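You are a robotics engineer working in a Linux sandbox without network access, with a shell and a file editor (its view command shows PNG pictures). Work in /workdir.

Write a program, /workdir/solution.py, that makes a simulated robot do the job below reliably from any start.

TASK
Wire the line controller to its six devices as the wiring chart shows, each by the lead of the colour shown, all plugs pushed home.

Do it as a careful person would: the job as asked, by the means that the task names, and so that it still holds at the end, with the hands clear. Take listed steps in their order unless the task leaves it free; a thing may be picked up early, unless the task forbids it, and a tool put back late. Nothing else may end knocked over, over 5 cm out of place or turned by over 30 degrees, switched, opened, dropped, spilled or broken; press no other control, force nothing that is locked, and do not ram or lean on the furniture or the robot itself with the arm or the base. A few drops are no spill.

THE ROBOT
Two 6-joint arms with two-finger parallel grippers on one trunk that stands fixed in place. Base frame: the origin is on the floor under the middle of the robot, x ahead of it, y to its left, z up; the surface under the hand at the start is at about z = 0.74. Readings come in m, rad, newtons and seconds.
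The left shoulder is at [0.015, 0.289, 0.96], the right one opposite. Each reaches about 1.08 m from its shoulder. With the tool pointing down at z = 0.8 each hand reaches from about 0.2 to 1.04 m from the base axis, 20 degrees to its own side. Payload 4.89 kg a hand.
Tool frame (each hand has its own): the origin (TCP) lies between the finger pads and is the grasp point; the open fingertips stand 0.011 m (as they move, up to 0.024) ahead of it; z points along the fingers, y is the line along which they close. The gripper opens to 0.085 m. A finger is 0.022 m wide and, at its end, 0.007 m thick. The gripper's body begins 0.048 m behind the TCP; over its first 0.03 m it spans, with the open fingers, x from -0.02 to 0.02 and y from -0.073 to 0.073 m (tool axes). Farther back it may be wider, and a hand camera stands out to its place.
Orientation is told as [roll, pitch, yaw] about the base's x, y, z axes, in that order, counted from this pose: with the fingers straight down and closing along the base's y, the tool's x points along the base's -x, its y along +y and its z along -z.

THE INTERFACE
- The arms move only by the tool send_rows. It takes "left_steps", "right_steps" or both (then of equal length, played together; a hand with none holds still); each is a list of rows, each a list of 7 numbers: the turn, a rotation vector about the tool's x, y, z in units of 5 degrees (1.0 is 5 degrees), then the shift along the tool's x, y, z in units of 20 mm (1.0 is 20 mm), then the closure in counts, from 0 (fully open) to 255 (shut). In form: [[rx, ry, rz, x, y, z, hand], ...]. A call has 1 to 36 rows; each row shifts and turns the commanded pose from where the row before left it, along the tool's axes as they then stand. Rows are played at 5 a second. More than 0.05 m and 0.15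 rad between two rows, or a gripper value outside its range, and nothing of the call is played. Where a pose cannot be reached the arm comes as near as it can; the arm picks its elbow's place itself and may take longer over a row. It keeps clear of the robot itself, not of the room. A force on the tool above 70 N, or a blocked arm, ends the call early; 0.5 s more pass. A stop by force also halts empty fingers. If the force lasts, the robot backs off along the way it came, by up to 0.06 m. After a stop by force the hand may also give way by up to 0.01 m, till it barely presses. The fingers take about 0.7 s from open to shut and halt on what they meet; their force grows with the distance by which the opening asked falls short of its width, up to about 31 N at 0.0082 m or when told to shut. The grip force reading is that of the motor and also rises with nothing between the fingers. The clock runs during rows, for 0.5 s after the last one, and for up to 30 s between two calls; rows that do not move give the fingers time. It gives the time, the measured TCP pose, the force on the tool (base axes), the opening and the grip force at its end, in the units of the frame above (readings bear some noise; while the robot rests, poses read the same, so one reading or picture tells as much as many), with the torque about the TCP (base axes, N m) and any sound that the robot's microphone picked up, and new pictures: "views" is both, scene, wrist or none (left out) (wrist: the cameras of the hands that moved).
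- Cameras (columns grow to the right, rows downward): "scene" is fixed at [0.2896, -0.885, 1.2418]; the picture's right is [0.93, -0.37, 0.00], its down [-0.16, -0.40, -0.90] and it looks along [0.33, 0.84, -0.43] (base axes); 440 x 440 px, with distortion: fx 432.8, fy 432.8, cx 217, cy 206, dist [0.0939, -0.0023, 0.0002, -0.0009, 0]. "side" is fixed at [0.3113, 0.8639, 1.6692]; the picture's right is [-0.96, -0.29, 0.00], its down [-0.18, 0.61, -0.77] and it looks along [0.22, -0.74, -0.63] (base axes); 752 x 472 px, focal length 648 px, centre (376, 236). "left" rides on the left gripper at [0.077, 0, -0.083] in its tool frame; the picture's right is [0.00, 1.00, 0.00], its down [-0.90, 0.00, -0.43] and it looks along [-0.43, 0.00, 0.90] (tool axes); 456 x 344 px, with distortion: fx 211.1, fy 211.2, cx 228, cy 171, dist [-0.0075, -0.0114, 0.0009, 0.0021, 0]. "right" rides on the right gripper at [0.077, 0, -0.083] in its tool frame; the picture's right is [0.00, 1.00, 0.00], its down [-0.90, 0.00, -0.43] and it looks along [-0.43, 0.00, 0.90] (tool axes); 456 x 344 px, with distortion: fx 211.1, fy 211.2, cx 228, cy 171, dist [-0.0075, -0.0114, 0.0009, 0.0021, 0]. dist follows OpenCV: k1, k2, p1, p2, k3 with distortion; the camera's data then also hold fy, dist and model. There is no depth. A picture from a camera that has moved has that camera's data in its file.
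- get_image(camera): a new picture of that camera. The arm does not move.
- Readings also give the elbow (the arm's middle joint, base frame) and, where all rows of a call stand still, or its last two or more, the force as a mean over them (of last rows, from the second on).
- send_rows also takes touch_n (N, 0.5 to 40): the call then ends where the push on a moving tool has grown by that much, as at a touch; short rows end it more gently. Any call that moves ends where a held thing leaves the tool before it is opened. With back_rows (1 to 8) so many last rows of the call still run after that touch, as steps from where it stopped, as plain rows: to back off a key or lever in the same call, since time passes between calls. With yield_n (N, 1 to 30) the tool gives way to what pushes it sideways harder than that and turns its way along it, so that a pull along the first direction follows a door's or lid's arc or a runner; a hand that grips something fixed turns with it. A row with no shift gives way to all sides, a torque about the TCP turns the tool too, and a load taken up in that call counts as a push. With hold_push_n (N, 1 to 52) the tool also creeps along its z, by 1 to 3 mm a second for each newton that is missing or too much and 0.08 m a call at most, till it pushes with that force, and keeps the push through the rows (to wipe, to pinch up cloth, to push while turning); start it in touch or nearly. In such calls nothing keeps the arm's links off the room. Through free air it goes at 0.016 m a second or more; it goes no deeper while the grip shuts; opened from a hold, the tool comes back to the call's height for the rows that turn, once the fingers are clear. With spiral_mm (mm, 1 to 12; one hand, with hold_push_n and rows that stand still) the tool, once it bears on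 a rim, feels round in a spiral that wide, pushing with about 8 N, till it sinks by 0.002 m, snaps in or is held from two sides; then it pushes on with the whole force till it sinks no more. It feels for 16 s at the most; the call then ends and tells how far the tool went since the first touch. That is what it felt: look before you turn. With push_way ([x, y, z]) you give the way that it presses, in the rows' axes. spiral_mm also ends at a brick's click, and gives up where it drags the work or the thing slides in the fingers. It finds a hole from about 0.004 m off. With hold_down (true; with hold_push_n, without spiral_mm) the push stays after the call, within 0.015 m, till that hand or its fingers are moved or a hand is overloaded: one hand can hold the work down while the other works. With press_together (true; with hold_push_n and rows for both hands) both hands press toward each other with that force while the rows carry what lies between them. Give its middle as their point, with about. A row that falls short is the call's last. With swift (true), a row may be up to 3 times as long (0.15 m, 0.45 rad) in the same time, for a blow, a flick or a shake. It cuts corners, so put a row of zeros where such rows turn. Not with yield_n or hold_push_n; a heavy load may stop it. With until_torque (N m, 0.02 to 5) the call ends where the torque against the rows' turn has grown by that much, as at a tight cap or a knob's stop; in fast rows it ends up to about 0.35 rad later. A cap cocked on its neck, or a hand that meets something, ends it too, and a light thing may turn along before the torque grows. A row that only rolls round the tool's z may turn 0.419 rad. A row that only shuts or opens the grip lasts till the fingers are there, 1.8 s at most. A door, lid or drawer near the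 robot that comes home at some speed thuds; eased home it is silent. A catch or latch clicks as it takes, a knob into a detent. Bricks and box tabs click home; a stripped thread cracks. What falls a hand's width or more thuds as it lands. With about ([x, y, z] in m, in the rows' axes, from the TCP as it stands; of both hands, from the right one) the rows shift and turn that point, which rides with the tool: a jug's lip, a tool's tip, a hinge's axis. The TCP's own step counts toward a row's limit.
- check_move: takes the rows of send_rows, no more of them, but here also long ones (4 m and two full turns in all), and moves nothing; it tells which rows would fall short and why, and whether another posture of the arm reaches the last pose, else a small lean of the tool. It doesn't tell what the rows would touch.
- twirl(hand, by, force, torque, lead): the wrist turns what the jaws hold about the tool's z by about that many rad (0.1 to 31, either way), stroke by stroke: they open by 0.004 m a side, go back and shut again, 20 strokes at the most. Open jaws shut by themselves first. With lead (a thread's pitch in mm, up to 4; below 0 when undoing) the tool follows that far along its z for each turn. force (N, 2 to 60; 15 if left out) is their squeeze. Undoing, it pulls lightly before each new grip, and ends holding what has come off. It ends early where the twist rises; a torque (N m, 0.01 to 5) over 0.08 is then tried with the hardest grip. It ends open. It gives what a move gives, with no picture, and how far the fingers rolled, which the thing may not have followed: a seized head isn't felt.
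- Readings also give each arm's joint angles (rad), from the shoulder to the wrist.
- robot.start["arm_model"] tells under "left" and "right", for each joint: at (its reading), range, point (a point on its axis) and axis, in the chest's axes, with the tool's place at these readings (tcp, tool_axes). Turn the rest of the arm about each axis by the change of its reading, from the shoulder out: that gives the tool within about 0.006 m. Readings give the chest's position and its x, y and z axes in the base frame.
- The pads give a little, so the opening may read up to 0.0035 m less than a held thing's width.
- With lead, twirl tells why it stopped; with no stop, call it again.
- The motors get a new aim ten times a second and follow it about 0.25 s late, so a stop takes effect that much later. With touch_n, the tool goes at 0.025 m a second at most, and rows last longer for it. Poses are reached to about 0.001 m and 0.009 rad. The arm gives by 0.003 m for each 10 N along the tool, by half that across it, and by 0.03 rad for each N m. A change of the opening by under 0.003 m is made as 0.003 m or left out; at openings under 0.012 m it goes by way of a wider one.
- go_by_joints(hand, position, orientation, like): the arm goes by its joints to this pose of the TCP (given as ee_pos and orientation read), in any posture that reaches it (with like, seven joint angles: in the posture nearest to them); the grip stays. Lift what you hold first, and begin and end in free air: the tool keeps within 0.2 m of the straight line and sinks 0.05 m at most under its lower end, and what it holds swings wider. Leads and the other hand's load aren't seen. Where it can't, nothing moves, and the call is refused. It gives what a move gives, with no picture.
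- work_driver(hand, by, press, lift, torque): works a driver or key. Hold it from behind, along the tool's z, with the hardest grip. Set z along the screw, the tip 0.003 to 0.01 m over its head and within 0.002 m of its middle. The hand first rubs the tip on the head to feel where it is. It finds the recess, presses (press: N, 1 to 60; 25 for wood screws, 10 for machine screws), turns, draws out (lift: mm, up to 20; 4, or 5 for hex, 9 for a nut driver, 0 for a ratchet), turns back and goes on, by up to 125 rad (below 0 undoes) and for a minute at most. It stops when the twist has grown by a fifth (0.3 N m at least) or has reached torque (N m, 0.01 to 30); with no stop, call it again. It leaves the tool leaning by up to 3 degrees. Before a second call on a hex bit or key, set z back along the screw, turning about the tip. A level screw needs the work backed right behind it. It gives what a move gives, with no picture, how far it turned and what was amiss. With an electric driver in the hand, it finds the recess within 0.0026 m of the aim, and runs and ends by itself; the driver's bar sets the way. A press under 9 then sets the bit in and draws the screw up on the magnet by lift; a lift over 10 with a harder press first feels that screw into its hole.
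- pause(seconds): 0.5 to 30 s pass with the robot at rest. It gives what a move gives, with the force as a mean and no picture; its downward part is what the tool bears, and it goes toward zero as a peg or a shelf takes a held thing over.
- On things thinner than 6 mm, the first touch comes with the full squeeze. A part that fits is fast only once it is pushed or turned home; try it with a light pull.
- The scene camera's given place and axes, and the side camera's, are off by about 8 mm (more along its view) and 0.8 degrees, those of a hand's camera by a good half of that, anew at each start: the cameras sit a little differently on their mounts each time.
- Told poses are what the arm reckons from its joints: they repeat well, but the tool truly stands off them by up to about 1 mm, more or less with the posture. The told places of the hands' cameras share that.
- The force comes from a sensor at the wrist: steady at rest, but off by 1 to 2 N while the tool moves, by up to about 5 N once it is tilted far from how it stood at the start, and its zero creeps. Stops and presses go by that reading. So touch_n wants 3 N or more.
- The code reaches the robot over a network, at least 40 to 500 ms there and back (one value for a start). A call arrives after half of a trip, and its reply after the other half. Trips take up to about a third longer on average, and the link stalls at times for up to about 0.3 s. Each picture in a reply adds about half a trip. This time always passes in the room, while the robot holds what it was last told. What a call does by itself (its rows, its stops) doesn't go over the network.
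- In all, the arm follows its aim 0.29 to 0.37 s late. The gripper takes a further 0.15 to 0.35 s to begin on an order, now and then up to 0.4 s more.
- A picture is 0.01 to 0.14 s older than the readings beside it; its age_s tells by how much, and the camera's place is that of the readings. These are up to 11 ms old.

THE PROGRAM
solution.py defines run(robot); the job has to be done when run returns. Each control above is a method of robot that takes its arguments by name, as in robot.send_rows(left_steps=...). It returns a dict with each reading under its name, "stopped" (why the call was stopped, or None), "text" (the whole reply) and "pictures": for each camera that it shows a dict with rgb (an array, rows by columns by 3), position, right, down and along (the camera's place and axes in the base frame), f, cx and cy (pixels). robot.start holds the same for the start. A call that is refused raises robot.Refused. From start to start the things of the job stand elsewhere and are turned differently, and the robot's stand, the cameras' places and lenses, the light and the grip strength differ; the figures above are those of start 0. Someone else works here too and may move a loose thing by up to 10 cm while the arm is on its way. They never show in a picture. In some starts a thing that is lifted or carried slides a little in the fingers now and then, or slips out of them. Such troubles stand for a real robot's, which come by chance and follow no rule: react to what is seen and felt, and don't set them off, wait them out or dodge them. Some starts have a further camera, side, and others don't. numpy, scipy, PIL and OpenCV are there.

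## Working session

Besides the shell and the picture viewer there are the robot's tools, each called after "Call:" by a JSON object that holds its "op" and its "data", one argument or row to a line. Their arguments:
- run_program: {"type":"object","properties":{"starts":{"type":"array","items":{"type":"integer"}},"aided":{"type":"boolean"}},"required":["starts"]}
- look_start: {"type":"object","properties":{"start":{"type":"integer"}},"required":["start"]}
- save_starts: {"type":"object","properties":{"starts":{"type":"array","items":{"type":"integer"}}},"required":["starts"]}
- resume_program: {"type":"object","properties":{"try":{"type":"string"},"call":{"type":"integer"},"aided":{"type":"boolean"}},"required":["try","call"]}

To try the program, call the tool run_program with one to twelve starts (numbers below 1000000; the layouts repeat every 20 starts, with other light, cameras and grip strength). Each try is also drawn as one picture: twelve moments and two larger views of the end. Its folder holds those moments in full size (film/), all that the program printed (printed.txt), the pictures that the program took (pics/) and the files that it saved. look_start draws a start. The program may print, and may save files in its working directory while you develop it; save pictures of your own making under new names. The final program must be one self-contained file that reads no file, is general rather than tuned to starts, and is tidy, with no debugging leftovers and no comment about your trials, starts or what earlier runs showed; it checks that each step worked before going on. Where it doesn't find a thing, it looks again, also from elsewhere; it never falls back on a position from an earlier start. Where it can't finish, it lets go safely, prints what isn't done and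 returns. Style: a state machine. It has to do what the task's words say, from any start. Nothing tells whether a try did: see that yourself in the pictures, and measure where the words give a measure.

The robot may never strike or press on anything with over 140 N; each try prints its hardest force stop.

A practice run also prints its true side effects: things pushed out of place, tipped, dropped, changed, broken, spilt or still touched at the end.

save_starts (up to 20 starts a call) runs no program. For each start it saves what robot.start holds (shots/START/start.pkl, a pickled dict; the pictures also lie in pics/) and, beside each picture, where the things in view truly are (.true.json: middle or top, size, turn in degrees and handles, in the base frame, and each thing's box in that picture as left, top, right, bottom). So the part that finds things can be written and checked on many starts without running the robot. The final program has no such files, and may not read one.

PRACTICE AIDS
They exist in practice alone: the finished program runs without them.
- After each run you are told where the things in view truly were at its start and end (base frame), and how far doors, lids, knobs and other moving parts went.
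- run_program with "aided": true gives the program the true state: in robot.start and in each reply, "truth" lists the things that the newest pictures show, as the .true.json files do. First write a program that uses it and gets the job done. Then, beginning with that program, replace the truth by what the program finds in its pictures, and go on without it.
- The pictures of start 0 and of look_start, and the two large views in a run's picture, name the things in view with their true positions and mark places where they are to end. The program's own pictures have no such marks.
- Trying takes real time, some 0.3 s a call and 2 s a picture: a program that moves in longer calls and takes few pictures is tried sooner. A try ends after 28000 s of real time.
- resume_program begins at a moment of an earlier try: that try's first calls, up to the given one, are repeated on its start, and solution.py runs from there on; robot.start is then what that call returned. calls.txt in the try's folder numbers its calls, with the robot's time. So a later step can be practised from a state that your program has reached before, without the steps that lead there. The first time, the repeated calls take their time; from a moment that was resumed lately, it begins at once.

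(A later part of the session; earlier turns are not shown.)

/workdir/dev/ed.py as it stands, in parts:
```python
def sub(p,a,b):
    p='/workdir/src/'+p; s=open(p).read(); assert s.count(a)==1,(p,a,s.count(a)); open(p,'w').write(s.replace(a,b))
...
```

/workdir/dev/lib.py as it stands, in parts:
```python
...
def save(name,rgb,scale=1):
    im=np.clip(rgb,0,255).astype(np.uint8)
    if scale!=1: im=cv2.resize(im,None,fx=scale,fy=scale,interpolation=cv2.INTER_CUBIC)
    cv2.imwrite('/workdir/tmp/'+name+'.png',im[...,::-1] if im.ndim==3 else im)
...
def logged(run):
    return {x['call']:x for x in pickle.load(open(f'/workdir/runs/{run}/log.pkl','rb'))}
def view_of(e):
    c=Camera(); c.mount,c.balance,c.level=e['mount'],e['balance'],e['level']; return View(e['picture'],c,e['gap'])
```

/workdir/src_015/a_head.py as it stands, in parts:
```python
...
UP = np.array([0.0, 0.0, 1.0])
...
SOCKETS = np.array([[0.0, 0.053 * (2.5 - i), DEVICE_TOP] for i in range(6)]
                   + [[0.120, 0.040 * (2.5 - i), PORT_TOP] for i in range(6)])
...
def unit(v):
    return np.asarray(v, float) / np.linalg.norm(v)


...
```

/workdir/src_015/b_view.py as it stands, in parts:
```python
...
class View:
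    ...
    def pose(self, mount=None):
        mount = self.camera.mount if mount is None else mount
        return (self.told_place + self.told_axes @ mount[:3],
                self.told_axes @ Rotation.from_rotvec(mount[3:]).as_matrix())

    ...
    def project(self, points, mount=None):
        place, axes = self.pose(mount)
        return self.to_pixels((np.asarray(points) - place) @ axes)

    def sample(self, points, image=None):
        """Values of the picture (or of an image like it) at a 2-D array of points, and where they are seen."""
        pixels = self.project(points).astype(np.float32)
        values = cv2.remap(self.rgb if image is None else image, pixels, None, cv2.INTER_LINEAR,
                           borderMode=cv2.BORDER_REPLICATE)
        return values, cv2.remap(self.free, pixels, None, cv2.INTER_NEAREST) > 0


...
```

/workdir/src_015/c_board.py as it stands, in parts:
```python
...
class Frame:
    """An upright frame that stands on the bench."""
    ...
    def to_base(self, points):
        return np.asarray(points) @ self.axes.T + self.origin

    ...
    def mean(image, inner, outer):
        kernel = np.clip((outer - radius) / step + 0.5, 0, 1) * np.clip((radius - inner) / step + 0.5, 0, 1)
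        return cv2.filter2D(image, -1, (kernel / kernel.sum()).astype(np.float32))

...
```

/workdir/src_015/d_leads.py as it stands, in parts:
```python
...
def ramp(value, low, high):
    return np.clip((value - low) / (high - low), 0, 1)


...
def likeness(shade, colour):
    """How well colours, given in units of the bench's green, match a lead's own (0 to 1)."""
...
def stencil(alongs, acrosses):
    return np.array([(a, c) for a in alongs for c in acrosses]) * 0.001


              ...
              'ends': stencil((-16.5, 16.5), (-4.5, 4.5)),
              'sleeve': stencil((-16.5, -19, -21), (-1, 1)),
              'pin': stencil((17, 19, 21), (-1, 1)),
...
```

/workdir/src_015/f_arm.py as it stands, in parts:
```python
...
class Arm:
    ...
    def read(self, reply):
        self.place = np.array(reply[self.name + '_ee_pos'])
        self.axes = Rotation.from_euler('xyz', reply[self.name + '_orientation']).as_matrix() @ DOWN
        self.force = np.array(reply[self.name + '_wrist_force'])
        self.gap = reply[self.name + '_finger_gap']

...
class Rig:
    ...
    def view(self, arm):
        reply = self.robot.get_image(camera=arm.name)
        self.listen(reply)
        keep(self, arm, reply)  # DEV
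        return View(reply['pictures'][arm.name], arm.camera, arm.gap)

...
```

```bash
cd /workdir && cat src/e_chart.py src/f_arm.py src/g_plan.py dev/hooks.py dev/build.py dev/lib.py dev/fuzz.py dev/brief.py dev/ed.py dev/pic.py
```

```text
# ---------------------------------------------------------------- the chart

CHART_LEAN, CHART_HALF_WIDTH = np.radians(30), 0.214
CHART_ROWS = 0.2265 - 0.0397 * np.arange(6)


def chart_spots(ups, lefts):
    """Points of each of the chart's rows, in its own frame: origin under its middle, x away from the reader."""
    up, left = np.moveaxis(stencil(ups, lefts) + np.c_[CHART_ROWS, 0 * CHART_ROWS][:, None], -1, 0)
    return np.stack([up * np.sin(CHART_LEAN), left, 0.002 + up * np.cos(CHART_LEAN)], -1)


def locate_chart(view, board):
    """Pose of the chart behind the board, from the pattern of its port badges and lead bars."""
    inked = np.hstack([chart_spots((-9, 0, 9), (155, 181)), chart_spots((-8.5,), (130, 60, -10))]).reshape(-1, 3)
    blank = np.hstack([chart_spots((-19, 19), (168,)), chart_spots((0,), (195,)), chart_spots((8,), (140, -20)),
                       chart_spots((-19,), (130, -10))]).reshape(-1, 3)
    paper = view.rgb.min(axis=2)
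    ink = ramp(paper / np.percentile(paper[view.free > 0], 93), 0.8, 0.45).astype(np.float32)
    pose, score = np.array([0.25, 0.0, 0.0]), 0.0
    for blur, steps, counts in ((1.5, (0.006, 0.008, 0.04), (15, 32, 5)), (0.7, (0.0015, 0.002, 0.01), (4, 4, 4))):
        image = cv2.GaussianBlur(ink, (0, 0), blur)
        xs, ys, yaws = (value + step * np.arange(-n, n + 1) for value, step, n in zip(pose, steps, counts))
        places = np.array([[x, y, 0.0] for x in xs for y in ys])
        score = -1.0
        for yaw in yaws:
            points = places[:, None] + np.vstack([inked, blank]) @ turn_z(yaw).T
            values, seen = view.sample(board.to_base(points), image)
            values[~seen] = 0.5
            scores = values[:, :len(inked)].mean(axis=1) - values[:, len(inked):].mean(axis=1)
            if scores.max() > score:
                score, pose = scores.max(), np.r_[places[scores.argmax(), :2], yaw]
    debug('chart', pose, score)  # DEV
    return Frame(*board.to_base([*pose[:2], 0.0]), board.yaw + pose[2]) if score > 0.55 else None


def match_colours(these, those):
    """For each of these colours, the index of its match among those; None unless the match is clear."""
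    def signature(colours):
        logs = np.log(np.asarray(colours) / np.mean(colours) + 0.25)
        return logs - 0.5 * logs.mean(axis=1, keepdims=True)

    costs = np.linalg.norm(signature(these)[:, None] - signature(those), axis=2)
    match = linear_sum_assignment(costs)[1]
    own = costs[np.arange(len(match)), match]
    swaps = costs[:, match] + costs[:, match].T - own - own[:, None]
    debug('match', own.max().round(2), np.sort(swaps, axis=None)[len(match)].round(2))  # DEV
    return match if own.max() < 0.6 and np.sort(swaps, axis=None)[len(match)] > 0.08 else None


def median_colours(views, patches):
    """The colour of each patch of points; None if one of them is hidden."""
    rgb, seen = (np.concatenate(part, axis=1) for part in zip(*(view.sample(patches) for view in views)))
    if seen.mean(axis=1).min() < 0.3:
        return None
    return np.array([np.median(row[shown], axis=0) for row, shown in zip(rgb, seen)])


def read_chart(view, chart, board_views, board):
    """For ports 1 to 6, the lead's colour and the index of the device whose housing has the swatch's colour."""
    bars = median_colours([view], chart.to_base(chart_spots((-8.5,), range(-15, 140, 10))))
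    swatches = median_colours([view], chart.to_base(chart_spots((-7, 0, 7), (-37, -44, -51))))
    tops = np.pad(stencil((-10, -5, 0, 5, 10), (-17, -13, -9, 9, 13, 17)), ((0, 0), (0, 1)))
    housings = median_colours(board_views, board.to_base(SOCKETS[:6, None] + tops))
    if bars is None or swatches is None or housings is None:
        return None
    colours = match_colours(bars, [own for _, _, own in COLOURS.values()])
    devices = match_colours(swatches, housings)
    if colours is None or devices is None:
        return None
    return [(list(COLOURS)[colour], int(device)) for colour, device in zip(colours, devices)]


# ---------------------------------------------------------------- the arms

SLANT = np.radians(45)
OPEN, AJAR, NARROW, SHUT = 0, 175, 194, 255
FINGERTIP = np.array([0.0, 0.0, 0.024])
FINGER_CORNER = np.array([-0.011, 0.0, 0.024])


class Mishap(Exception):
    """A move did not go as planned."""


class Pose:
    """A pose of the tool, which never rolls sideways."""

    def __init__(self, place, yaw=0.0, tilt=0.0):
        self.place, self.yaw, self.tilt = np.array(place, float), float(yaw), float(tilt)
        self.axes = tool_axes(yaw, tilt)

    @classmethod
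    def putting(cls, point, at, yaw, tilt):
        """The pose that puts a point of the tool's frame at a place."""
        return cls(at - tool_axes(yaw, tilt) @ point, yaw, tilt)

    @classmethod
    def looking(cls, target, distance, yaw, tilt, rise=0.22):
        """The pose whose camera has the target rise radians off its axis, on the side away from the fingers."""
        ray = np.array([-np.sin(0.445 - rise), 0.0, np.cos(0.445 - rise)])
        return cls.putting(CAMERA_AT + distance * ray, target, yaw, tilt)

    def shifted(self, shift):
        return Pose(self.place + shift, self.yaw, self.tilt)

    def raised(self, height):
        return self.shifted(height * UP)

    def toward(self, other, share):
        return Pose(*((1 - share) * mine + share * its for mine, its in
                      ((self.place, other.place), (self.yaw, other.yaw), (self.tilt, other.tilt))))


class Arm:
    def __init__(self, name, start):
        self.name, self.side = name, SIDE[name]
        self.shoulder = np.array(start['chest position']) + start['arm_model'][name]['point'][0]
        self.rest = Pose([0.36, 0.60 * self.side, BENCH_Z + 0.34])
        self.camera, self.board, self.grip, self.held = Camera(), None, OPEN, None
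        self.read(start)
        self.take_bearings(turn_too=True)

    def read(self, reply):
        self.place = np.array(reply[self.name + '_ee_pos'])
        self.axes = Rotation.from_euler('xyz', reply[self.name + '_orientation']).as_matrix() @ DOWN
        self.force = np.array(reply[self.name + '_wrist_force'])
        self.gap = reply[self.name + '_finger_gap']

    def take_bearings(self, turn_too):
        """Count the next rows from where the tool really stands."""
        if turn_too:
            yaw = np.arctan2(-self.axes[0, 1], self.axes[1, 1])
            self.aim = Pose(self.place, yaw, np.arctan2(self.axes[2, 0], -self.axes[2, 2]))
            self.aim.axes = self.axes
        self.aim = copy.copy(self.aim)
        self.aim.place = self.place

    def reaches(self, *poses):
        for pose in poses:
            fingers = pose.axes[:, 2]
            wrist = pose.place - 0.242 * fingers - self.shoulder
            radius = np.hypot(*wrist[:2])
            if radius < 0.25 or wrist[0] < 0.12 or np.hypot(wrist[0], wrist[1] + 2 * self.shoulder[1]) < 0.35:
                return False
            plane = bearing(wrist) + self.side * np.arcsin(0.127 / radius)
            normal = heading(plane + np.pi / 2)
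            span = np.linalg.norm(wrist - (wrist @ normal) * normal - 0.1 * unit(np.cross(fingers, normal)))
            if not 0.2 < span < 0.805 or abs(pose.yaw - plane) > 2.6:
                return False
        return True

    def first_in_reach(self, poses):
        return next((pose for pose in poses if self.reaches(pose)), None)

    def rows(self, waypoints, step, gentle):
        """Rows through the waypoints; gentle ones gather and lose speed, so that a hanging lead hardly swings."""
        rows = []
        for goal in waypoints:
            origin = self.aim
            turn = np.hypot(goal.yaw - origin.yaw, goal.tilt - origin.tilt)
            count = max(np.linalg.norm(goal.place - origin.place) / step, turn / 0.13, 1)
            shares = np.linspace(0, 1, 1 + int(np.ceil(count * (1.58 if gentle else 1))))[1:]
            for share in (1 - np.cos(np.pi * shares)) / 2 if gentle else shares:
                pose = origin.toward(goal, share)
                twist = Rotation.from_matrix(self.aim.axes.T @ pose.axes).as_rotvec(degrees=True) / 5
                shift = self.aim.axes.T @ (pose.place - self.aim.place) / 0.02
                rows.append([*map(float, twist), *map(float, shift), self.grip])
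                self.aim = pose
        return rows

    def grips(self, thing):
        return 0.001 < self.gap < 0.0095 if isinstance(thing, Cord) else 0.0105 < self.gap < 0.0137


class Rig:
    """The robot: plays rows for one hand or both, and takes pictures."""

    def __init__(self, robot):
        self.robot = robot
        self.arms = [Arm(name, robot.start) for name in HANDS]
        self.sounds = ''

    def play(self, moves, step=0.045, gentle=False, still=0, pushing=False, **options):
        """Move each arm through its waypoints; tells whether the call ended at a touch."""
        rows = {arm: arm.rows(waypoints, step, gentle) for arm, waypoints in moves.items()}
        count = max(map(len, rows.values())) + still
        for arm in rows:
            rows[arm] += [[0.0] * 6 + [arm.grip]] * (count - len(rows[arm]))
        for first in range(0, count, 36):
            try:
                reply = self.robot.send_rows(**{arm.name + '_steps': rows[arm][first:first + 36] for arm in rows}, **options)
            except self.robot.Refused as refusal:
                for arm in rows:
                    arm.take_bearings(turn_too=True)
                raise Mishap(refusal) from None
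            self.listen(reply)
            for arm in self.arms:
                arm.read(reply)
            trace(self, moves, reply)  # DEV
            if reply['stopped']:
                touched = 'touch_n' in options and 'as was asked' in reply['stopped']
                for arm in self.arms:
                    arm.take_bearings(turn_too=not (touched and arm in rows))
                if touched:
                    return True
                raise Mishap(reply['stopped'])
        for arm in rows:
            short = np.linalg.norm(arm.place - arm.aim.place) > 0.015
            if short or not pushing:
                arm.take_bearings(turn_too=Rotation.from_matrix(arm.axes.T @ arm.aim.axes).magnitude() > 0.012)
            if short:
                raise Mishap(f'the {arm.name} hand fell short')
        return False

    def listen(self, reply):
        self.sounds += ' '.join(line for line in reply['text'].splitlines() if 'heard' in line)

    def heard(self, sound):
        """Whether this sound came since it was last asked for."""
        came, self.sounds = sound in self.sounds, self.sounds.replace(sound, '')
        return came

    def go(self, arm, *waypoints, **options):
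        return self.play({arm: waypoints}, **options)

    def set_grip(self, arm, grip):
        arm.grip = grip
        self.go(arm, still=4)

    def view(self, arm):
        reply = self.robot.get_image(camera=arm.name)
        self.listen(reply)
        keep(self, arm, reply)  # DEV
        return View(reply['pictures'][arm.name], arm.camera, arm.gap)

    def view_from(self, arm, *waypoints):
        self.go(arm, *waypoints, still=2)
        return self.view(arm)


# ---------------------------------------------------------------- room on the bench

BENCH_AREA = (-0.40, 0.32, -0.62, 0.42)
BEFORE_BOARD = (-0.40, 0.0, -0.185, 0.185)
# Balls that enclose the hand with its fingers nearly shut: x, y, z in the tool's frame, and the radius.
HAND = np.array([(x, side * y, z, radius) for side in (-1, 1) for x, y, z, radius in (
    (0.0, 0.010, 0.010, 0.012), (0.0, 0.020, -0.015, 0.018), (0.0, 0.040, -0.050, 0.026), (0.0, 0.035, -0.085, 0.032),
    (-0.035, 0.010, -0.095, 0.026), (0.077, 0.008, -0.095, 0.028), (0.0, 0.0, -0.150, 0.050), (0.0, 0.0, -0.242, 0.080))])


class Bench:
    """What stands on the bench, and where its top was last seen bare."""
    STEP = 0.004

    def __init__(self, board, chart):
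        self.board, self.chart = board, chart
        self.points = board.to_base(grid(BENCH_AREA, 0.003, self.STEP))
        self.cluttered = np.ones(self.points.shape[:2], np.float32)
        self.filled = set()

    def note(self, view):
        rgb, seen = view.sample(self.points)
        rays = self.points - view.pose()[0]
        seen &= np.hypot(rays[..., 0], rays[..., 1]) < -1.1 * rays[..., 2]
        self.cluttered[seen] = ramp(greenness(rgb), 0.9, 0.4)[seen]

    def clutter(self, points):
        cells = np.round((self.board.to_local(points)[..., :2] - BENCH_AREA[::2]) / self.STEP).astype(int)
        inside = ((cells >= 0) & (cells < self.cluttered.shape)).all(axis=-1)
        cells[~inside] = 0
        return np.where(inside, self.cluttered[cells[..., 0], cells[..., 1]], 1.0)

    def hides(self, view, points):
        """Which of these points lie under the board or the chart, or are hidden by them."""
        local, eye = self.board.to_local(points), self.board.to_local(view.pose()[0])
        hidden = within(local, PLATE, -0.004)
        for box, top in ((DEVICE_ROW, DEVICE_TOP), (CONTROLLER, PORT_TOP)):
            for z in (top / 3, top * 2 / 3, top):
                hidden |= within(local + (eye - local) * (z - local[..., 2:]) / (eye[2] - local[..., 2:]), box)
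        return hidden | within(self.chart.to_local(points), (-0.005, 1.0, -CHART_HALF_WIDTH, CHART_HALF_WIDTH), 0.01)

    def clearance(self, pose):
        """The least room between the hand and the board, the plugs that stand in it, or the chart."""
        balls = pose.place + HAND[:, :3] @ pose.axes.T
        boxes = [(PLATE, 0.006), (DEVICE_ROW, DEVICE_TOP), ((-0.074, -0.044, *DEVICE_ROW[2:]), 0.058), (CONTROLLER, PORT_TOP)]
        boxes += [((x - 0.012, x + 0.012, y - 0.012, y + 0.012), z + 0.055) for x, y, z in SOCKETS[sorted(self.filled)]]
        local = self.board.to_local(balls)
        gaps = [np.linalg.norm(local - np.clip(local, [*box[::2], -1], [*box[1::2], top]), axis=1) for box, top in boxes]
        local = self.chart.to_local(balls) @ Rotation.from_euler('y', CHART_LEAN).as_matrix()
        gaps.append(np.linalg.norm(local - np.clip(local, [0, -CHART_HALF_WIDTH, -1], [1, CHART_HALF_WIDTH, 0.31]), axis=1) - 0.01)
        return (np.min(gaps, axis=0) - HAND[:, 3]).min()


def slanted_grasp(plug):
    """The fingers' lowest corner on the bench a little behind the plug's middle, the hand leaning over its cord."""
    return Pose.putting(FINGER_CORNER, plug.along(-0.007) - PLUG_RADIUS * UP, bearing(-plug.way), SLANT)


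def upright_grasp(plug):
    """The fingers straight down round a plug or a cord, turned the shorter way."""
    yaw, radius = bearing(-plug.way), CORD_RADIUS if isinstance(plug, Cord) else PLUG_RADIUS
    return Pose.putting(FINGERTIP, plug.centre - radius * UP, yaw if abs(yaw) < 1.9 else bearing(plug.way), 0.0)


def finger_room(view, plug, grasp):
    """The best sideways shift of a grasp, and how much lies where the fingers then come down and close."""
    alongs = range(-13, 4, 2) if grasp.tilt else range(-12, 13, 2)
    options = []
    for shift in (0, -2.5, 2.5):
        acrosses = [side * across for side in (-1, 1) for across in np.arange(8.5, 18 + side * shift)]
        rgb, seen = view.sample(beside(plug.centre - 0.002 * UP, plug.way, stencil(alongs, acrosses)))
        options.append((np.where(seen, ramp(greenness(rgb), 0.7, 0.2), 1.0).mean() + 0.008 * abs(shift), shift))
    clutter, shift = min(options)
    return grasp.shifted(0.001 * shift * np.cross(UP, plug.way)), clutter


def descent(aloft, end, profile):
    """Poses from one pose to another, with the fingertips at the profile's heights over the bench."""
    poses = []
    for share, height, turned in profile:
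        spot = (1 - share) * (aloft.place + aloft.axes @ FINGERTIP) + share * (end.place + end.axes @ FINGERTIP)
        hand = aloft.toward(end, turned)
        poses.append(Pose.putting(FINGERTIP, np.r_[spot[:2], BENCH_Z + height], hand.yaw, hand.tilt))
    return poses


def held_aloft(arm, spot, height, yaw):
    """A pose that holds a plug high over a spot, leaning toward the shoulder as far as the reach asks."""
    place = np.r_[spot[:2], BENCH_Z + height + 0.02]
    outward = bearing(place - arm.shoulder)
    return arm.first_in_reach(Pose(place, yaw + turn * (outward - yaw), -lean * SLANT)
                              for turn, lean in ((0, 0), (0, 0.5), (0, 1), (0.5, 1), (1, 1)))





import pickle, time, io, base64, zlib, traceback, os
np.set_printoptions(suppress=True, linewidth=200, precision=4)
LOG, CLOCK, CALLS = [], [0.0], [0]
PEEK = __PEEK__
RESUME = __RESUME__
LOGF = open('log.txt', 'w')
def debug(*a): print(f'[{CLOCK[0]:.0f}]', *a, file=LOGF, flush=True)
class Counted:
    def __init__(self, robot): self._r = robot
    def __getattr__(self, name):
        f = getattr(self._r, name)
        if name in ('start', 'Refused'): return f
        def call(**k):
            CALLS[0] += 1
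            r = f(**k); CLOCK[0] = r.get('clock', CLOCK[0])
            return r
        return call
def trace(rig, moves, reply):
    extra = [l for l in reply['text'].split('\n') if l and not l.startswith(('left', 'right', 'clock', 'chest'))]
    for arm in moves:
        print(f"   #{CALLS[0]} {reply['clock']:.1f} {arm.name[0]} {arm.place} y{np.degrees(arm.aim.yaw):.0f} t{np.degrees(arm.aim.tilt):.0f} e{((arm.place - arm.aim.place) * 1000).round(1)} F{arm.force} g{arm.gap}", (reply['stopped'] or '')[:60], [e[:300] for e in extra if not e.startswith('stop')] or '', file=LOGF, flush=True)
def keep(rig, arm, reply):
    picture = dict(reply['pictures'][arm.name])
    entry = dict(arm=arm.name, picture=picture, gap=arm.gap, mount=arm.camera.mount, balance=arm.camera.balance, level=arm.camera.level, clock=CLOCK[0], place=arm.place, axes=arm.axes,
                 held=arm.held and (arm.held.colour, arm.held.centre, arm.held.way), board=arm.board and [*arm.board.origin, arm.board.yaw], truth=reply.get('truth'), call=CALLS[0])
    LOG.append(entry)
    debug('view', CALLS[0])
def peek(job, name):
    if PEEK:
        cam = 'side' if 'side' in job.rig.robot.start.get('pictures', {}) else 'scene'
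        r = job.rig.robot.get_image(camera=cam)
        debug('peek', name, CALLS[0])
class P(pickle.Pickler):
    def persistent_id(self, obj):
        if isinstance(obj, type) and obj.__module__ == Job.__module__ and globals().get(obj.__name__) is obj: return obj.__name__
        if isinstance(obj, Counted): return 'ROBOT'
        if isinstance(obj, View): return 'NONE'
class U(pickle.Unpickler):
    def persistent_load(self, key): return None if key == 'NONE' else globals()[key]
STATES = {}
def note_state(job, state):
    debug('==', state.__name__, job.wire and job.wire.colour, job.arm and job.arm.name, 'call', CALLS[0])
    if job.bench is not None and state.__name__ in ('find_plug', 'line_up', 'unplug', 'finish', 'inspect', 'plan_work', 'carry_to_device', 'carry_to_port', 'lay_out'):
        buf = io.BytesIO(); P(buf).dump((job, state.__name__)); STATES.setdefault(CALLS[0], zlib.compress(buf.getvalue(), 1))
def begin(robot):
    global ROBOT
    ROBOT = Counted(robot)
    if RESUME:
        CALLS[0] = RESUME[0]
        job, name = U(io.BytesIO(zlib.decompress(base64.b64decode(RESUME[1])))).load()
        return job, getattr(job, name)
    job = Job(ROBOT)
    return job, job.find_board
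def dump(job):
    pickle.dump(LOG, open('log.pkl', 'wb')); pickle.dump(STATES, open('states.pkl', 'wb'))
    print('END', round(CLOCK[0]), 'filled', sorted(job.bench.filled) if job.bench else None, 'looks', [w.looks for w in job.wires])
def note_press(job, depth, rest):
    arm, seat = job.arm, job.seat
    debug('press', job.socket(), depth, 'tip', ((arm.place - seat.place) @ turn_z(seat.yaw) * 1000).round(1), 'F', ((arm.force - rest) @ turn_z(seat.yaw)).round(1), 'snap' in job.rig.sounds)
"usage: build.py [dev|peek|final] [+extra.py] [resume=RUN:CALL]"
import glob,sys,re,pickle,base64
mode=sys.argv[1] if len(sys.argv)>1 else 'dev'
s=''.join(open(f).read() for f in sorted(glob.glob('/workdir/src/*.py')))
if mode=='final':
    s=''.join(l for l in s.splitlines(True) if not l.rstrip().endswith('# DEV'))
else:
    resume=None
    for a in sys.argv[2:]:
        if a.startswith('resume='):
            r,c=a[7:].split(':'); resume=(int(c),base64.b64encode(pickle.load(open(f'/workdir/runs/{r}/states.pkl','rb'))[int(c)]).decode())
    s=s.replace('    job = Job(robot)\n    state = job.find_board\n','    job, state = begin(robot)\n')
    s=s.replace('def run(robot):','def run_job(robot):')
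    s+=open('/workdir/dev/hooks.py').read().replace('__PEEK__',str(mode=='peek')).replace('__RESUME__',repr(resume))
    s+='''
def run(robot):
    try: run_job(robot)
    except Exception:
        traceback.print_exc(); debug(traceback.format_exc()); pickle.dump(LOG, open('log.pkl', 'wb')); pickle.dump(STATES, open('states.pkl', 'wb'))
'''
    for a in sys.argv[2:]:
        if a.startswith('+'): s+=open('/workdir/'+a[1:]).read()
compile(s,'solution.py','exec'); open('/workdir/solution.py','w').write(s); print(len(s.splitlines()),'lines')
import glob,pickle,sys,time,json
def debug(*a): print(*a)
for f in sorted(glob.glob('/workdir/src/*.py')): exec(compile(open(f).read(),f,'exec'))
def save(name,rgb,scale=1):
    im=np.clip(rgb,0,255).astype(np.uint8)
    if scale!=1: im=cv2.resize(im,None,fx=scale,fy=scale,interpolation=cv2.INTER_CUBIC)
    cv2.imwrite('/workdir/tmp/'+name+'.png',im[...,::-1] if im.ndim==3 else im)
def survey(s):
    log=pickle.load(open(f'/workdir/runs/006_start{s}/log.pkl','rb')); b,c=pickle.load(open('/workdir/tmp/cal.pkl','rb'))[s]
    cams={h:Camera() for h in HANDS}
    for h in HANDS: cams[h].mount,cams[h].balance=c[h]
    return [{h:View(p,cams[h],0.085) for h,p in o['pictures'].items()} for o in log],Frame(*b),log
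np.set_printoptions(suppress=True,linewidth=200,precision=4)
def logged(run):
    return {x['call']:x for x in pickle.load(open(f'/workdir/runs/{run}/log.pkl','rb'))}
def view_of(e):
    c=Camera(); c.mount,c.balance,c.level=e['mount'],e['balance'],e['level']; return View(e['picture'],c,e['gap'])
"fuzz the state machine with a mock robot; usage: fuzz.py [n]"
import sys,os,pickle,collections,random,subprocess,numpy as np
from scipy.spatial.transform import Rotation as R
os.chdir('/workdir/tmp'); src=open('/workdir/solution.py').read()
start=pickle.load(open('/workdir/shots/0/start.pkl','rb')); log=pickle.load(open('/workdir/runs/013_start0/log.pkl','rb'))
DOWN=np.diag([-1.,1,-1]); seen=collections.Counter()
class Mock:
    class Refused(Exception): pass
    def __init__(s,bad):
        s.start=start; s.bad=bad; s.n=0; s.grip=dict(left=0,right=0); s.gap=dict(left=.085,right=.085)
        s.p={h:np.array(start[h+'_ee_pos']) for h in s.gap}; s.a={h:DOWN.copy() for h in s.gap}
    def reply(s,stopped=None,text=''):
        s.n+=1; assert s.n<6000
        r=dict(stopped=stopped,text=text,clock=s.n,pictures={})
        for h in s.gap: r.update({h+'_ee_pos':list(s.p[h]),h+'_orientation':list(R.from_matrix(s.a[h]@DOWN).as_euler('xyz')),h+'_wrist_force':[0,0,0],h+'_finger_gap':s.gap[h]})
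        return r
    def send_rows(s,left_steps=None,right_steps=None,touch_n=None,views=None):
        text=''
        if random.random()<s.bad*.01: raise s.Refused('no')
        for h,rows in (('left',left_steps),('right',right_steps)):
            assert rows is None or 1<=len(rows)<=36
            for r in rows or []:
                assert np.linalg.norm(r[3:6])*.02<=.05 and np.radians(np.linalg.norm(r[:3])*5)<=.15 and isinstance(r[6],int),r
                s.p[h]=s.p[h]+s.a[h]@r[3:6]*.02; s.a[h]=s.a[h]@R.from_rotvec(np.array(r[:3])*5,degrees=True).as_matrix()
                if r[6]!=s.grip[h]: s.grip[h]=r[6]; s.gap[h]=.085*(1-r[6]/255) if r[6]<255 else random.choice([0,.003,.016]) if random.random()<s.bad else .0122
                low=min((s.p[h]+s.a[h]@[x,0,.024])[2] for x in(-.011,.011))
                if touch_n and (low<.7405 or random.random()<s.bad*.03): return s.reply('as much as was asked')
                if s.grip[h]==255 and s.a[h][2,0]<-.6 and (s.p[h]+s.a[h]@[.011,0,.024])[2]<.79 and random.random()>s.bad and s.n%3: text='heard: snap'
            if rows and s.n>30 and random.random()<s.bad*.04:
                if s.grip[h]==255: s.gap[h]=0.
                return s.reply('blocked')
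        return s.reply(None,text+('\nheard: pop' if random.random()<s.bad*.02 else ''))
    def get_image(s,camera):
        if camera not in s.a: return s.reply()
        r=s.reply(); pic=dict(random.choice(log[13:])['picture']); a=s.a[camera]
        pic.update(position=s.p[camera]+a@[.077,0,-.083],right=a@[0,1,0],down=a@[-.903,0,-.43],along=a@[-.43,0,.903]); r['pictures'][camera]=pic; return r
for k in range(int(sys.argv[1]) if len(sys.argv)>1 else 4):
    random.seed(k); g={'__name__':'sol'}; exec(compile(src,'solution.py','exec'),g); bad=[0,.15,.3,.5][k%4]
    B=g['Frame'](*log[20]['board']); Plug=g['Plug']; u=random.uniform; fit=g['fit_lying_plug']; cords=g['lying_cords']
    def plugs(view,bench,board,colours,area):
        c=board.to_base([(area[0]+area[1])/2,(area[2]+area[3])/2,.006])
        return [Plug(col,c+[u(-.03,.03),u(-.03,.03),0],g['heading'](u(2.5,3.7)),u(.7,1)) for col in colours if random.random()>bad]
    def fit2(*a):
        p,pitch=fit(*a); p.score=u(.9-bad,1); return p,pitch
    g.update(spot_board=lambda v:B,calibrate=lambda v,b:B,balance_colours=lambda v,b:0,locate_chart=lambda v,b:g['Frame'](*B.to_base([.2,0,0]),B.yaw),
        read_chart=lambda *a:list(zip('red white blue yellow purple orange'.split(),(2,0,4,1,5,3))),lying_plugs=plugs,fit_lying_plug=fit2,
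        lying_cords=lambda v,be,b,c,a:cords(v,be,b,c,a)[:0]+[g['Cord'](c,p.centre+[.05,0,0],p.way,p.score) for p in plugs(v,be,b,[c],a)])
    for name in ('slide_in_fingers','stands_in'):
        if name in g: g[name]=(lambda f,name:lambda *a:(f(*a),None if random.random()<bad/2 else u(-.006*bad*2,.002) if name[1]=='l' else True)[1])(g[name],name)
    note=g.get('note_state')
    if note: g['note_state']=lambda job,state:seen.update([state.__name__])
    import io,contextlib; out=io.StringIO()
    with contextlib.redirect_stdout(out): m=Mock(bad); g['run'](m)
    print(k,bad,m.n,[l[:90] for l in out.getvalue().splitlines() if not l.startswith(('chart','mishap'))][-4:])
print(dict(seen))
"compact story of a run"
import re,sys
def show(line):
    if '-a' in sys.argv or not re.fullmatch(r'\d+s #\d+ \w+: take-\w (1\.0|0\.9\d*) p-?\d t-?[01]\.\d (U lay_out @.{20,45}|S >\w+ sl-?[0-3]\.\d \(6:[^)]*\) \(16:[^)]*\*\))',line): print(line)
def brief(run,detail=False):
    print('---',run); line=''
    for l in open(f'/workdir/runs/{run}/log.txt'):
        l=l.rstrip()
        if l.startswith('   #'):
            if 'pop' in l or 'thud' in l: line+=' !'+re.search(r"heard[^']*",l)[0]
            m=re.search(r'g0\.\d+ (\w.*?)( \[|$)',l)
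            if m and 'force on the tool change' not in l: line+=' !STOP '+m[1][:70]
            continue
        m=re.match(r'\[(\d+)\] (.*)',l)
        if not m: line+=' '+l; continue
        t,x=m[1],m[2]; sq=lambda s:re.sub(r'\s+',' ',s).replace('[ ','[').replace(' ]',']')
        if x.startswith('=='):
            w=x.split()
            if w[1]=='find_plug': show(line); line=f'{t}s #{w[-1]} {w[2]}:'
            elif w[1]=='take_plug': line+=f' take-{w[3][0]}'
            elif w[1] not in('next_plug','push_in','line_up','leave_plug'): line+=' '+w[1].replace('carry_to_','>')
        elif x.startswith('second'): line+=' '+' '.join(x.split()[-4:-1]).replace('p ','p')
        elif x.startswith('touch'): line+=' t'+x[9:]
        elif x.startswith('held'): line+=' S' if abs(float(re.findall(r'-?\d+\.?\d*',x)[-2]))>.5 else ' U'
        elif x.startswith('slide'): line+=f' sl{float(x.split()[1])*1000+1.8:.1f}'
        elif x.startswith('press'):
            n=re.findall(r'-?\d+\.?\d*',x); line+=f" ({float(n[1])*1000:.0f}:{-float(n[4])},{float(n[7]):.0f}N{'*' if 'True' in x else ''})"
        elif x.startswith('try') and 'try [0. 0. 0.]' not in x: line+=' try'
        elif x.startswith('scan'): line+=' scan'
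        elif x.startswith(('park','note')): line+=' '+x
        elif x.startswith('lay at'): line+=' @'+sq(x[7:])
        elif x.startswith('peek failed'): line+=f' #{int(x.split()[-1])-1}'
        elif x.startswith('option') and detail: line+='\n      '+sq(x)
    print(line)
for r in sys.argv[1:]:
    if r[0]!='-': brief(r,'-d' in sys.argv)
def sub(p,a,b):
    p='/workdir/src/'+p; s=open(p).read(); assert s.count(a)==1,(p,a,s.count(a)); open(p,'w').write(s.replace(a,b))
def between(p,a,b,new):
    p='/workdir/src/'+p; s=open(p).read(); i=s.index(a); j=s.index(b,i) if b else len(s); open(p,'w').write(s[:i]+new+s[j:])
H='h_job.py'
"pic.py cols scale RUN:call[,call..] ... -> tmp/m.png (call numbers as in log.txt; suffix f = flip, c = crop to the hand)"
import sys,re,glob,cv2,numpy as np
cols,sc=int(sys.argv[1]),float(sys.argv[2]); ims=[]
for a in sys.argv[3:]:
    run,calls=a.split(':')
    nums=[int(m[1]) for m in re.finditer(r'\] (?:view|peek \w+) (\d+)\n',open(f'/workdir/runs/{run}/log.txt').read())]
    files=sorted((f for f in glob.glob(f'/workdir/runs/{run}/pics/*.png') if '/000_' not in f),key=lambda f:int(f.split('/')[-1].split('_')[0]))
    files=files[len(files)-len(nums):] if len(files)>len(nums) else files
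    for c in calls.split(','):
        n=int(re.match(r'\d+',c)[0]); im=cv2.imread(files[nums.index(n)])
        if 'side' in files[nums.index(n)]: im=im[40:440,130:660]
        if 'c' in c: im=cv2.resize(im[150:322,114:342],None,fx=2,fy=2,interpolation=cv2.INTER_CUBIC)
        if 'f' in c: im=im[::-1,::-1].copy()
        im=cv2.resize(im,(int(456*sc),int(344*sc)),interpolation=cv2.INTER_CUBIC)
        cv2.putText(im,f'{run[-2:]}#{n}',(4,16),0,.55,(255,0,255),2); ims.append(im)
while len(ims)%cols: ims.append(ims[0]*0)
cv2.imwrite('/workdir/tmp/m.png',np.vstack([np.hstack(ims[i:i+cols]) for i in range(0,len(ims),cols)]))
```

```bash
cd /workdir && cat dev/t_pitch.py && python - <<'E'
exec(open('dev/ed.py').read())
sub('d_leads.py',"'sleeve': stencil((-16.5, -19, -21), (-1, 1)),","'sleeve': stencil((-17, -19, -21, -23), (-2, 2)),")
E
python dev/t_pitch.py 2>&1 | tail -70
```

```text
exec(open('/workdir/dev/t_tilt.py').read().split("if __name__")[0])
data=[]
for run in [a for a in sys.argv[1:]]:
    log=pickle.load(open(f'/workdir/runs/{run}/log.pkl','rb'))
    for i,e in enumerate(log):
        if e['held'] and not log[i-1]['held'] and e['gap']>.01 and not log[i-3]['held']:
            near=e['place']+e['axes']@e['held'][1]-.03*UP; col=e['held'][0]
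            t=truth(log[i-1],col,near)
            if t:
                way=e['axes']@e['held'][2]
                data.append((run,e['call'],col,[view_of(log[k]) for k in (i-3,i-2,i-1)],np.r_[near[:2],e['board'][2]+.006],bearing(way),90-t['tilt'],abs(e['held'][2][2])>.5,t))
def test(name,pick=(1,2)):
    err=np.array([np.degrees(fit_lying_plug([v[k] for k in pick],col,c,FROM_TWO_SIDES,a)[1])-p for _,_,col,v,c,a,p,s,t in data if s])
    print(name,pick,len(err),'mean %.1f sd %.1f'%(err.mean(),err.std()),np.percentile(err,[0,10,90,100]).round(1)); return err
```

```bash
cd /workdir && cat > dev/t_stand.py <<'E'
exec(open('/workdir/dev/lib.py').read())
rows=[]
for s in (0,1,3,8):
    log=logged(f'015_start{s}'); calls=sorted(log)[-6:]
    for c in calls[1::2]:
        e=log[c]; v=view_of(e); B=Frame(*e['board']); im=cv2.resize(np.clip(v.rgb,0,255).astype(np.uint8),None,fx=2,fy=2,interpolation=cv2.INTER_CUBIC)
        for k in range(12):
            p=B.to_base(SOCKETS[k])
            for z in (0,0.028,0.039):
                cv2.circle(im,tuple((v.project(p+z*UP)*2+0.5).astype(int)),1,(255,0,255),-1)
        rows.append(im[130:480,150:760])
save('m',np.vstack([np.hstack(rows[i:i+3]) for i in range(0,12,3)]))
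E
python dev/t_stand.py
```

```text
(no output)
```

View /workdir/tmp/m.png

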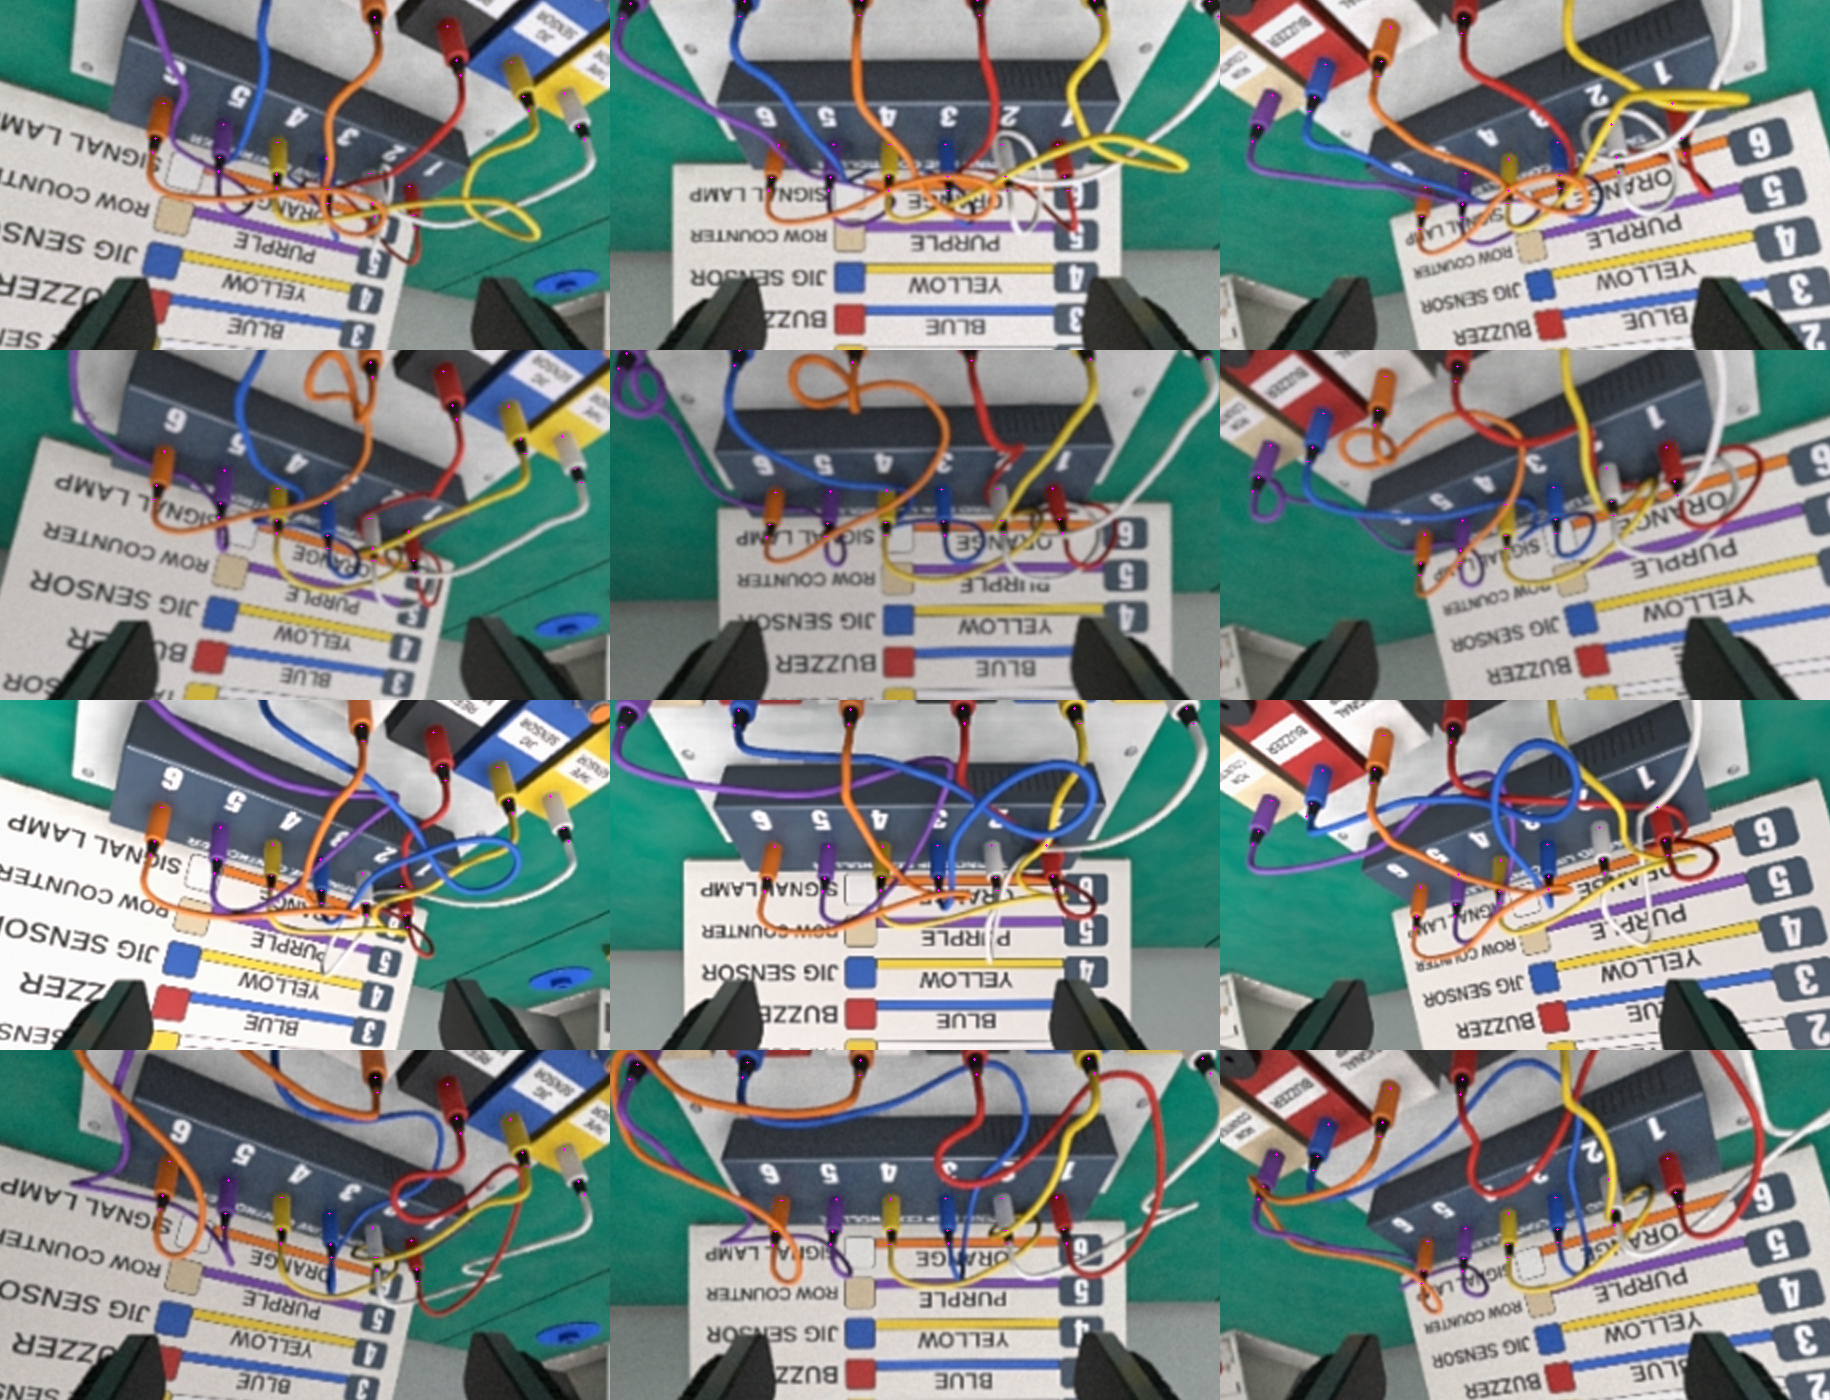

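```bash
cd /workdir && cat > dev/t_stand.py <<'E'
exec(open('/workdir/dev/lib.py').read())
COL={2:'red',0:'white',4:'blue',1:'yellow',5:'purple',3:'orange',6:'red',7:'white',8:'blue',9:'yellow',10:'purple',11:'orange'}
def parts(view,mouth,colour):
    across=unit(np.cross(UP,mouth-view.pose()[0]))
    def patch(ups,acrosses):
        s=stencil(ups,acrosses); v,seen=view.sample((mouth+s[:,:1]*UP+s[:,1:]*across)[None],view.shade); return v,seen
    body,seen=patch((4,8,12,16,20),(-3.5,0,3.5)); sl,s2=patch((32,35,38),(-1,1))
    return (likeness(body*np.float32(1.35),colour)*seen).mean(), (ramp(sl.max(axis=2),.6,.35)*s2).mean(), seen.mean()*s2.mean()
for s in (0,1,3,8):
    log=logged(f'015_start{s}'); calls=sorted(log)[-6:]
    vs=[view_of(log[c]) for c in calls]; B=Frame(*log[calls[0]]['board'])
    r=np.array([[parts(v,B.to_base(SOCKETS[k]),COL[k]) for k in range(12)] for v in vs])
    print(s); print((r[...,0]*100).astype(int)); print((r[...,1]*100).astype(int))
    neg=[view_of(log[c]) for c in sorted(log)[:10]]
    Bs=[Frame(*log[sorted(log)[12]]['board'])]
    for v,c in zip(neg,sorted(log)[:10]):
        e=[e for e in log.values() if e['arm']==log[c]['arm'] and e['board']][0]; v.camera.mount,v.camera.balance=e['mount'],e['balance']
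    r=np.array([[parts(v,B.to_base(SOCKETS[k]),COL[k]) for k in range(12)] for v in neg])
    print('neg',(r[...,0].max(0)*100).astype(int),(r[...,1].max(0)*100).astype(int),(r[...,:2].min(2).max(0)*100).astype(int))
E
python dev/t_stand.py
```

```text
0
[[ 79  97 100  87  84  53  58  49   6 100  98  95]
 [ 80  99 100 100  75  72  49  49   2 100  99 100]
 [ 91  95  93  88  93 100  63  31  38  89  47  80]
 [ 92 100 100 100  97 100  44 100 100  94  40  62]
 [ 53  64  93 100  88  98  49 100  40  14  48  58]
 [ 71  95 100 100  87 100  65  86  87  86  63  46]]
[[45 38 38  0  3  4 66 39 28  0 51 36]
 [66 44 61 33 61 42  0  0 12 51 66 51]
 [37 12 14  0 38 51 55 36 81  0 51 38]
 [45 33 47 33 65 54  0 14 33 29 65 49]
 [ 4  0  6 22 53 55 44 27 60 33 43 44]
 [30  0 47 29 63 63 29  0 17  0 53 26]]
neg [25 20  0  0  0  0  0 68 50  0  0  0] [50 29  0  0 10 39  0  0  0  0  0  0] [1 0 0 0 0 0 0 0 0 0 0 0]
1
[[ 66  99 100  98  90  60  96  91 100  36  94 100]
 [ 77 100 100 100  85  73  57  99  99  61 100 100]
 [ 87 100  93  93  98 100 100  45 100  59 100 100]
 [ 94 100 100 100  98 100 100  80 100  53 100 100]
 [ 60  93  93 100  97 100 100  98 100  93  60 100]
 [ 60 100 100 100  88 100 100 100 100  62  99 100]]
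[[51 58 24 27  5 61 43 13 57 44 17 45]
 [64 41 48 66 66 76 66  0 48 39 55 38]
 [40 42  0 14 41 70 33 29 32 32  0 39]
 [66 66 44 63 66 76 48 27 60 51 23 39]
 [ 6 25  0 17 58 68  0 33 32 25  4 40]
 [58 67 40 36 53 61 38 45 42 22  0 48]]
neg [ 8 34  0  0  0  0  0 78 45  0  0  0] [ 0  0  8 40  0  0  0  0  0  0  0  0] [0 0 0 0 0 0 0 0 0 0 0 0]
3
[[ 81  93 100 100  66  85  80  86  98  99 100 100]
 [ 85  97 100 100  93 100  40  38  63 100 100 100]
 [ 96 100  93 100  70 100 100 100  99  98 100 100]
 [ 97 100 100 100  89 100  78 100 100  34 100 100]
 [ 93  91  93 100  74 100  99 100  80  18 100 100]
 [100 100 100 100  82 100 100 100 100  53  80 100]]
[[ 66  62  52  58  91  15  70  66  25  66  78  64]
 [ 66  66  67  67 100  65  77  57  85  61  69  65]
 [ 65  37  16  45  26  50  60  66  43  53  68  66]
 [ 66  66  68  75  53  66  61  66  74  63  63  64]
 [ 41  11  26  47  48  66  52  66  16   0  66  66]
 [ 67  64  48  55  28  62  38  62  33   2  50  52]]
neg [ 9 20  0  0  0  0  0 73 60  0  0  0] [ 7 48  6  0 10  0  6  4  3  0  0  5] [0 0 0 0 0 0 0 4 3 0 0 0]
8
[[ 73  99 100  93  77  76  99 100 100 100  99 100]
 [ 86 100 100 100  68  15  33 100 100 100 100 100]
 [ 91 100  93  93  87  21 100  93 100 100 100 100]
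 [ 95 100 100 100  98  66 100 100 100 100 100 100]
 [ 92  91  93 100  86  67 100  31 100 100 100 100]
 [100 100 100 100  78 100 100  30 100 100 100 100]]
[[62 42 22 12 21 41 66 33 54 65 60 59]
 [62 48 55 44 58 74 68 10 71 52 71 66]
 [53 44  1  3 23 61 71 45 50 46 56 50]
 [66 66 52 54 56 67 66 15 67 34 63 55]
 [37 39 10 36 51 78 50 32 48 18 60  0]
 [43 57 48 58 56  0 49 32 62 38 61 16]]
neg [ 8 40  0  0  0  0  0 57 52  0  0  0] [ 0  0 30 98  0 20  0  0  0  0  0  0] [0 0 0 0 0 0 0 0 0 0 0 0]
```

```bash
cd /workdir && python - <<'E'
s=open('dev/t_stand.py').read()
s=s.replace("patch((4,8,12,16,20),(-3.5,0,3.5)); sl,s2=patch((32,35,38),(-1,1))","patch((2,6,10,14,18),(-3.5,0,3.5)); sl,s2=patch((30,33,36),(-2,0,2))").replace("ramp(sl.max(axis=2),.6,.35)","ramp(sl.max(axis=2),.85,.45)").replace("1.35","1.25")
s=s.replace("print(s); print((r[...,0]*100).astype(int)); print((r[...,1]*100).astype(int))","m=np.minimum(r[...,0],r[...,1]); print(s,(m[1::2].max(0)*100).astype(int),(m.max(0)*100).astype(int))")
open('dev/t_stand.py','w').write(s)
E
python dev/t_stand.py
```

```text
0 [76 63 84 62 91 92 51 28 45 65 94 73] [76 70 87 62 91 92 73 50 45 65 94 84]
neg [27  5  0  0  0  0  0 58 46  0  0  0] [74 67 55 14 47 61 39 50 57 55 28 14] [22  0  0  0  0  0  0 11 10  0  0  0]
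1 [89 88 78 87 94 96 71 72 81 66 81 73] [89 88 78 87 94 97 73 72 86 66 81 80]
neg [13 20  0  0  0  0  0 72 41  0  0  0] [16  2 55 48 13  8 43 54 62 57 39 32] [ 0  0  0  0  0  0  0  4 14  0  0  0]
3 [ 98  93  97 100  86  98  65  86  80  83  87  91] [ 98  93  97 100  86  98  93  98  80  94  97  98]
neg [13  1  0  0  0  0  0 68 58  0  0  0] [29 83 63  0 57 21 40 29 59 50 31 30] [ 0  0  0  0  0  0  0 12 14  0  0  0]
8 [89 91 87 83 87 74 96 29 87 69 84 86] [91 91 87 83 87 74 99 58 87 89 96 89]
neg [13 20  0  0  0  0  0 39 46  0  0  0] [ 2  0 77 69 11 58 31 46 53 52 21 22] [0 0 0 0 0 0 0 4 9 0 0 0]
```

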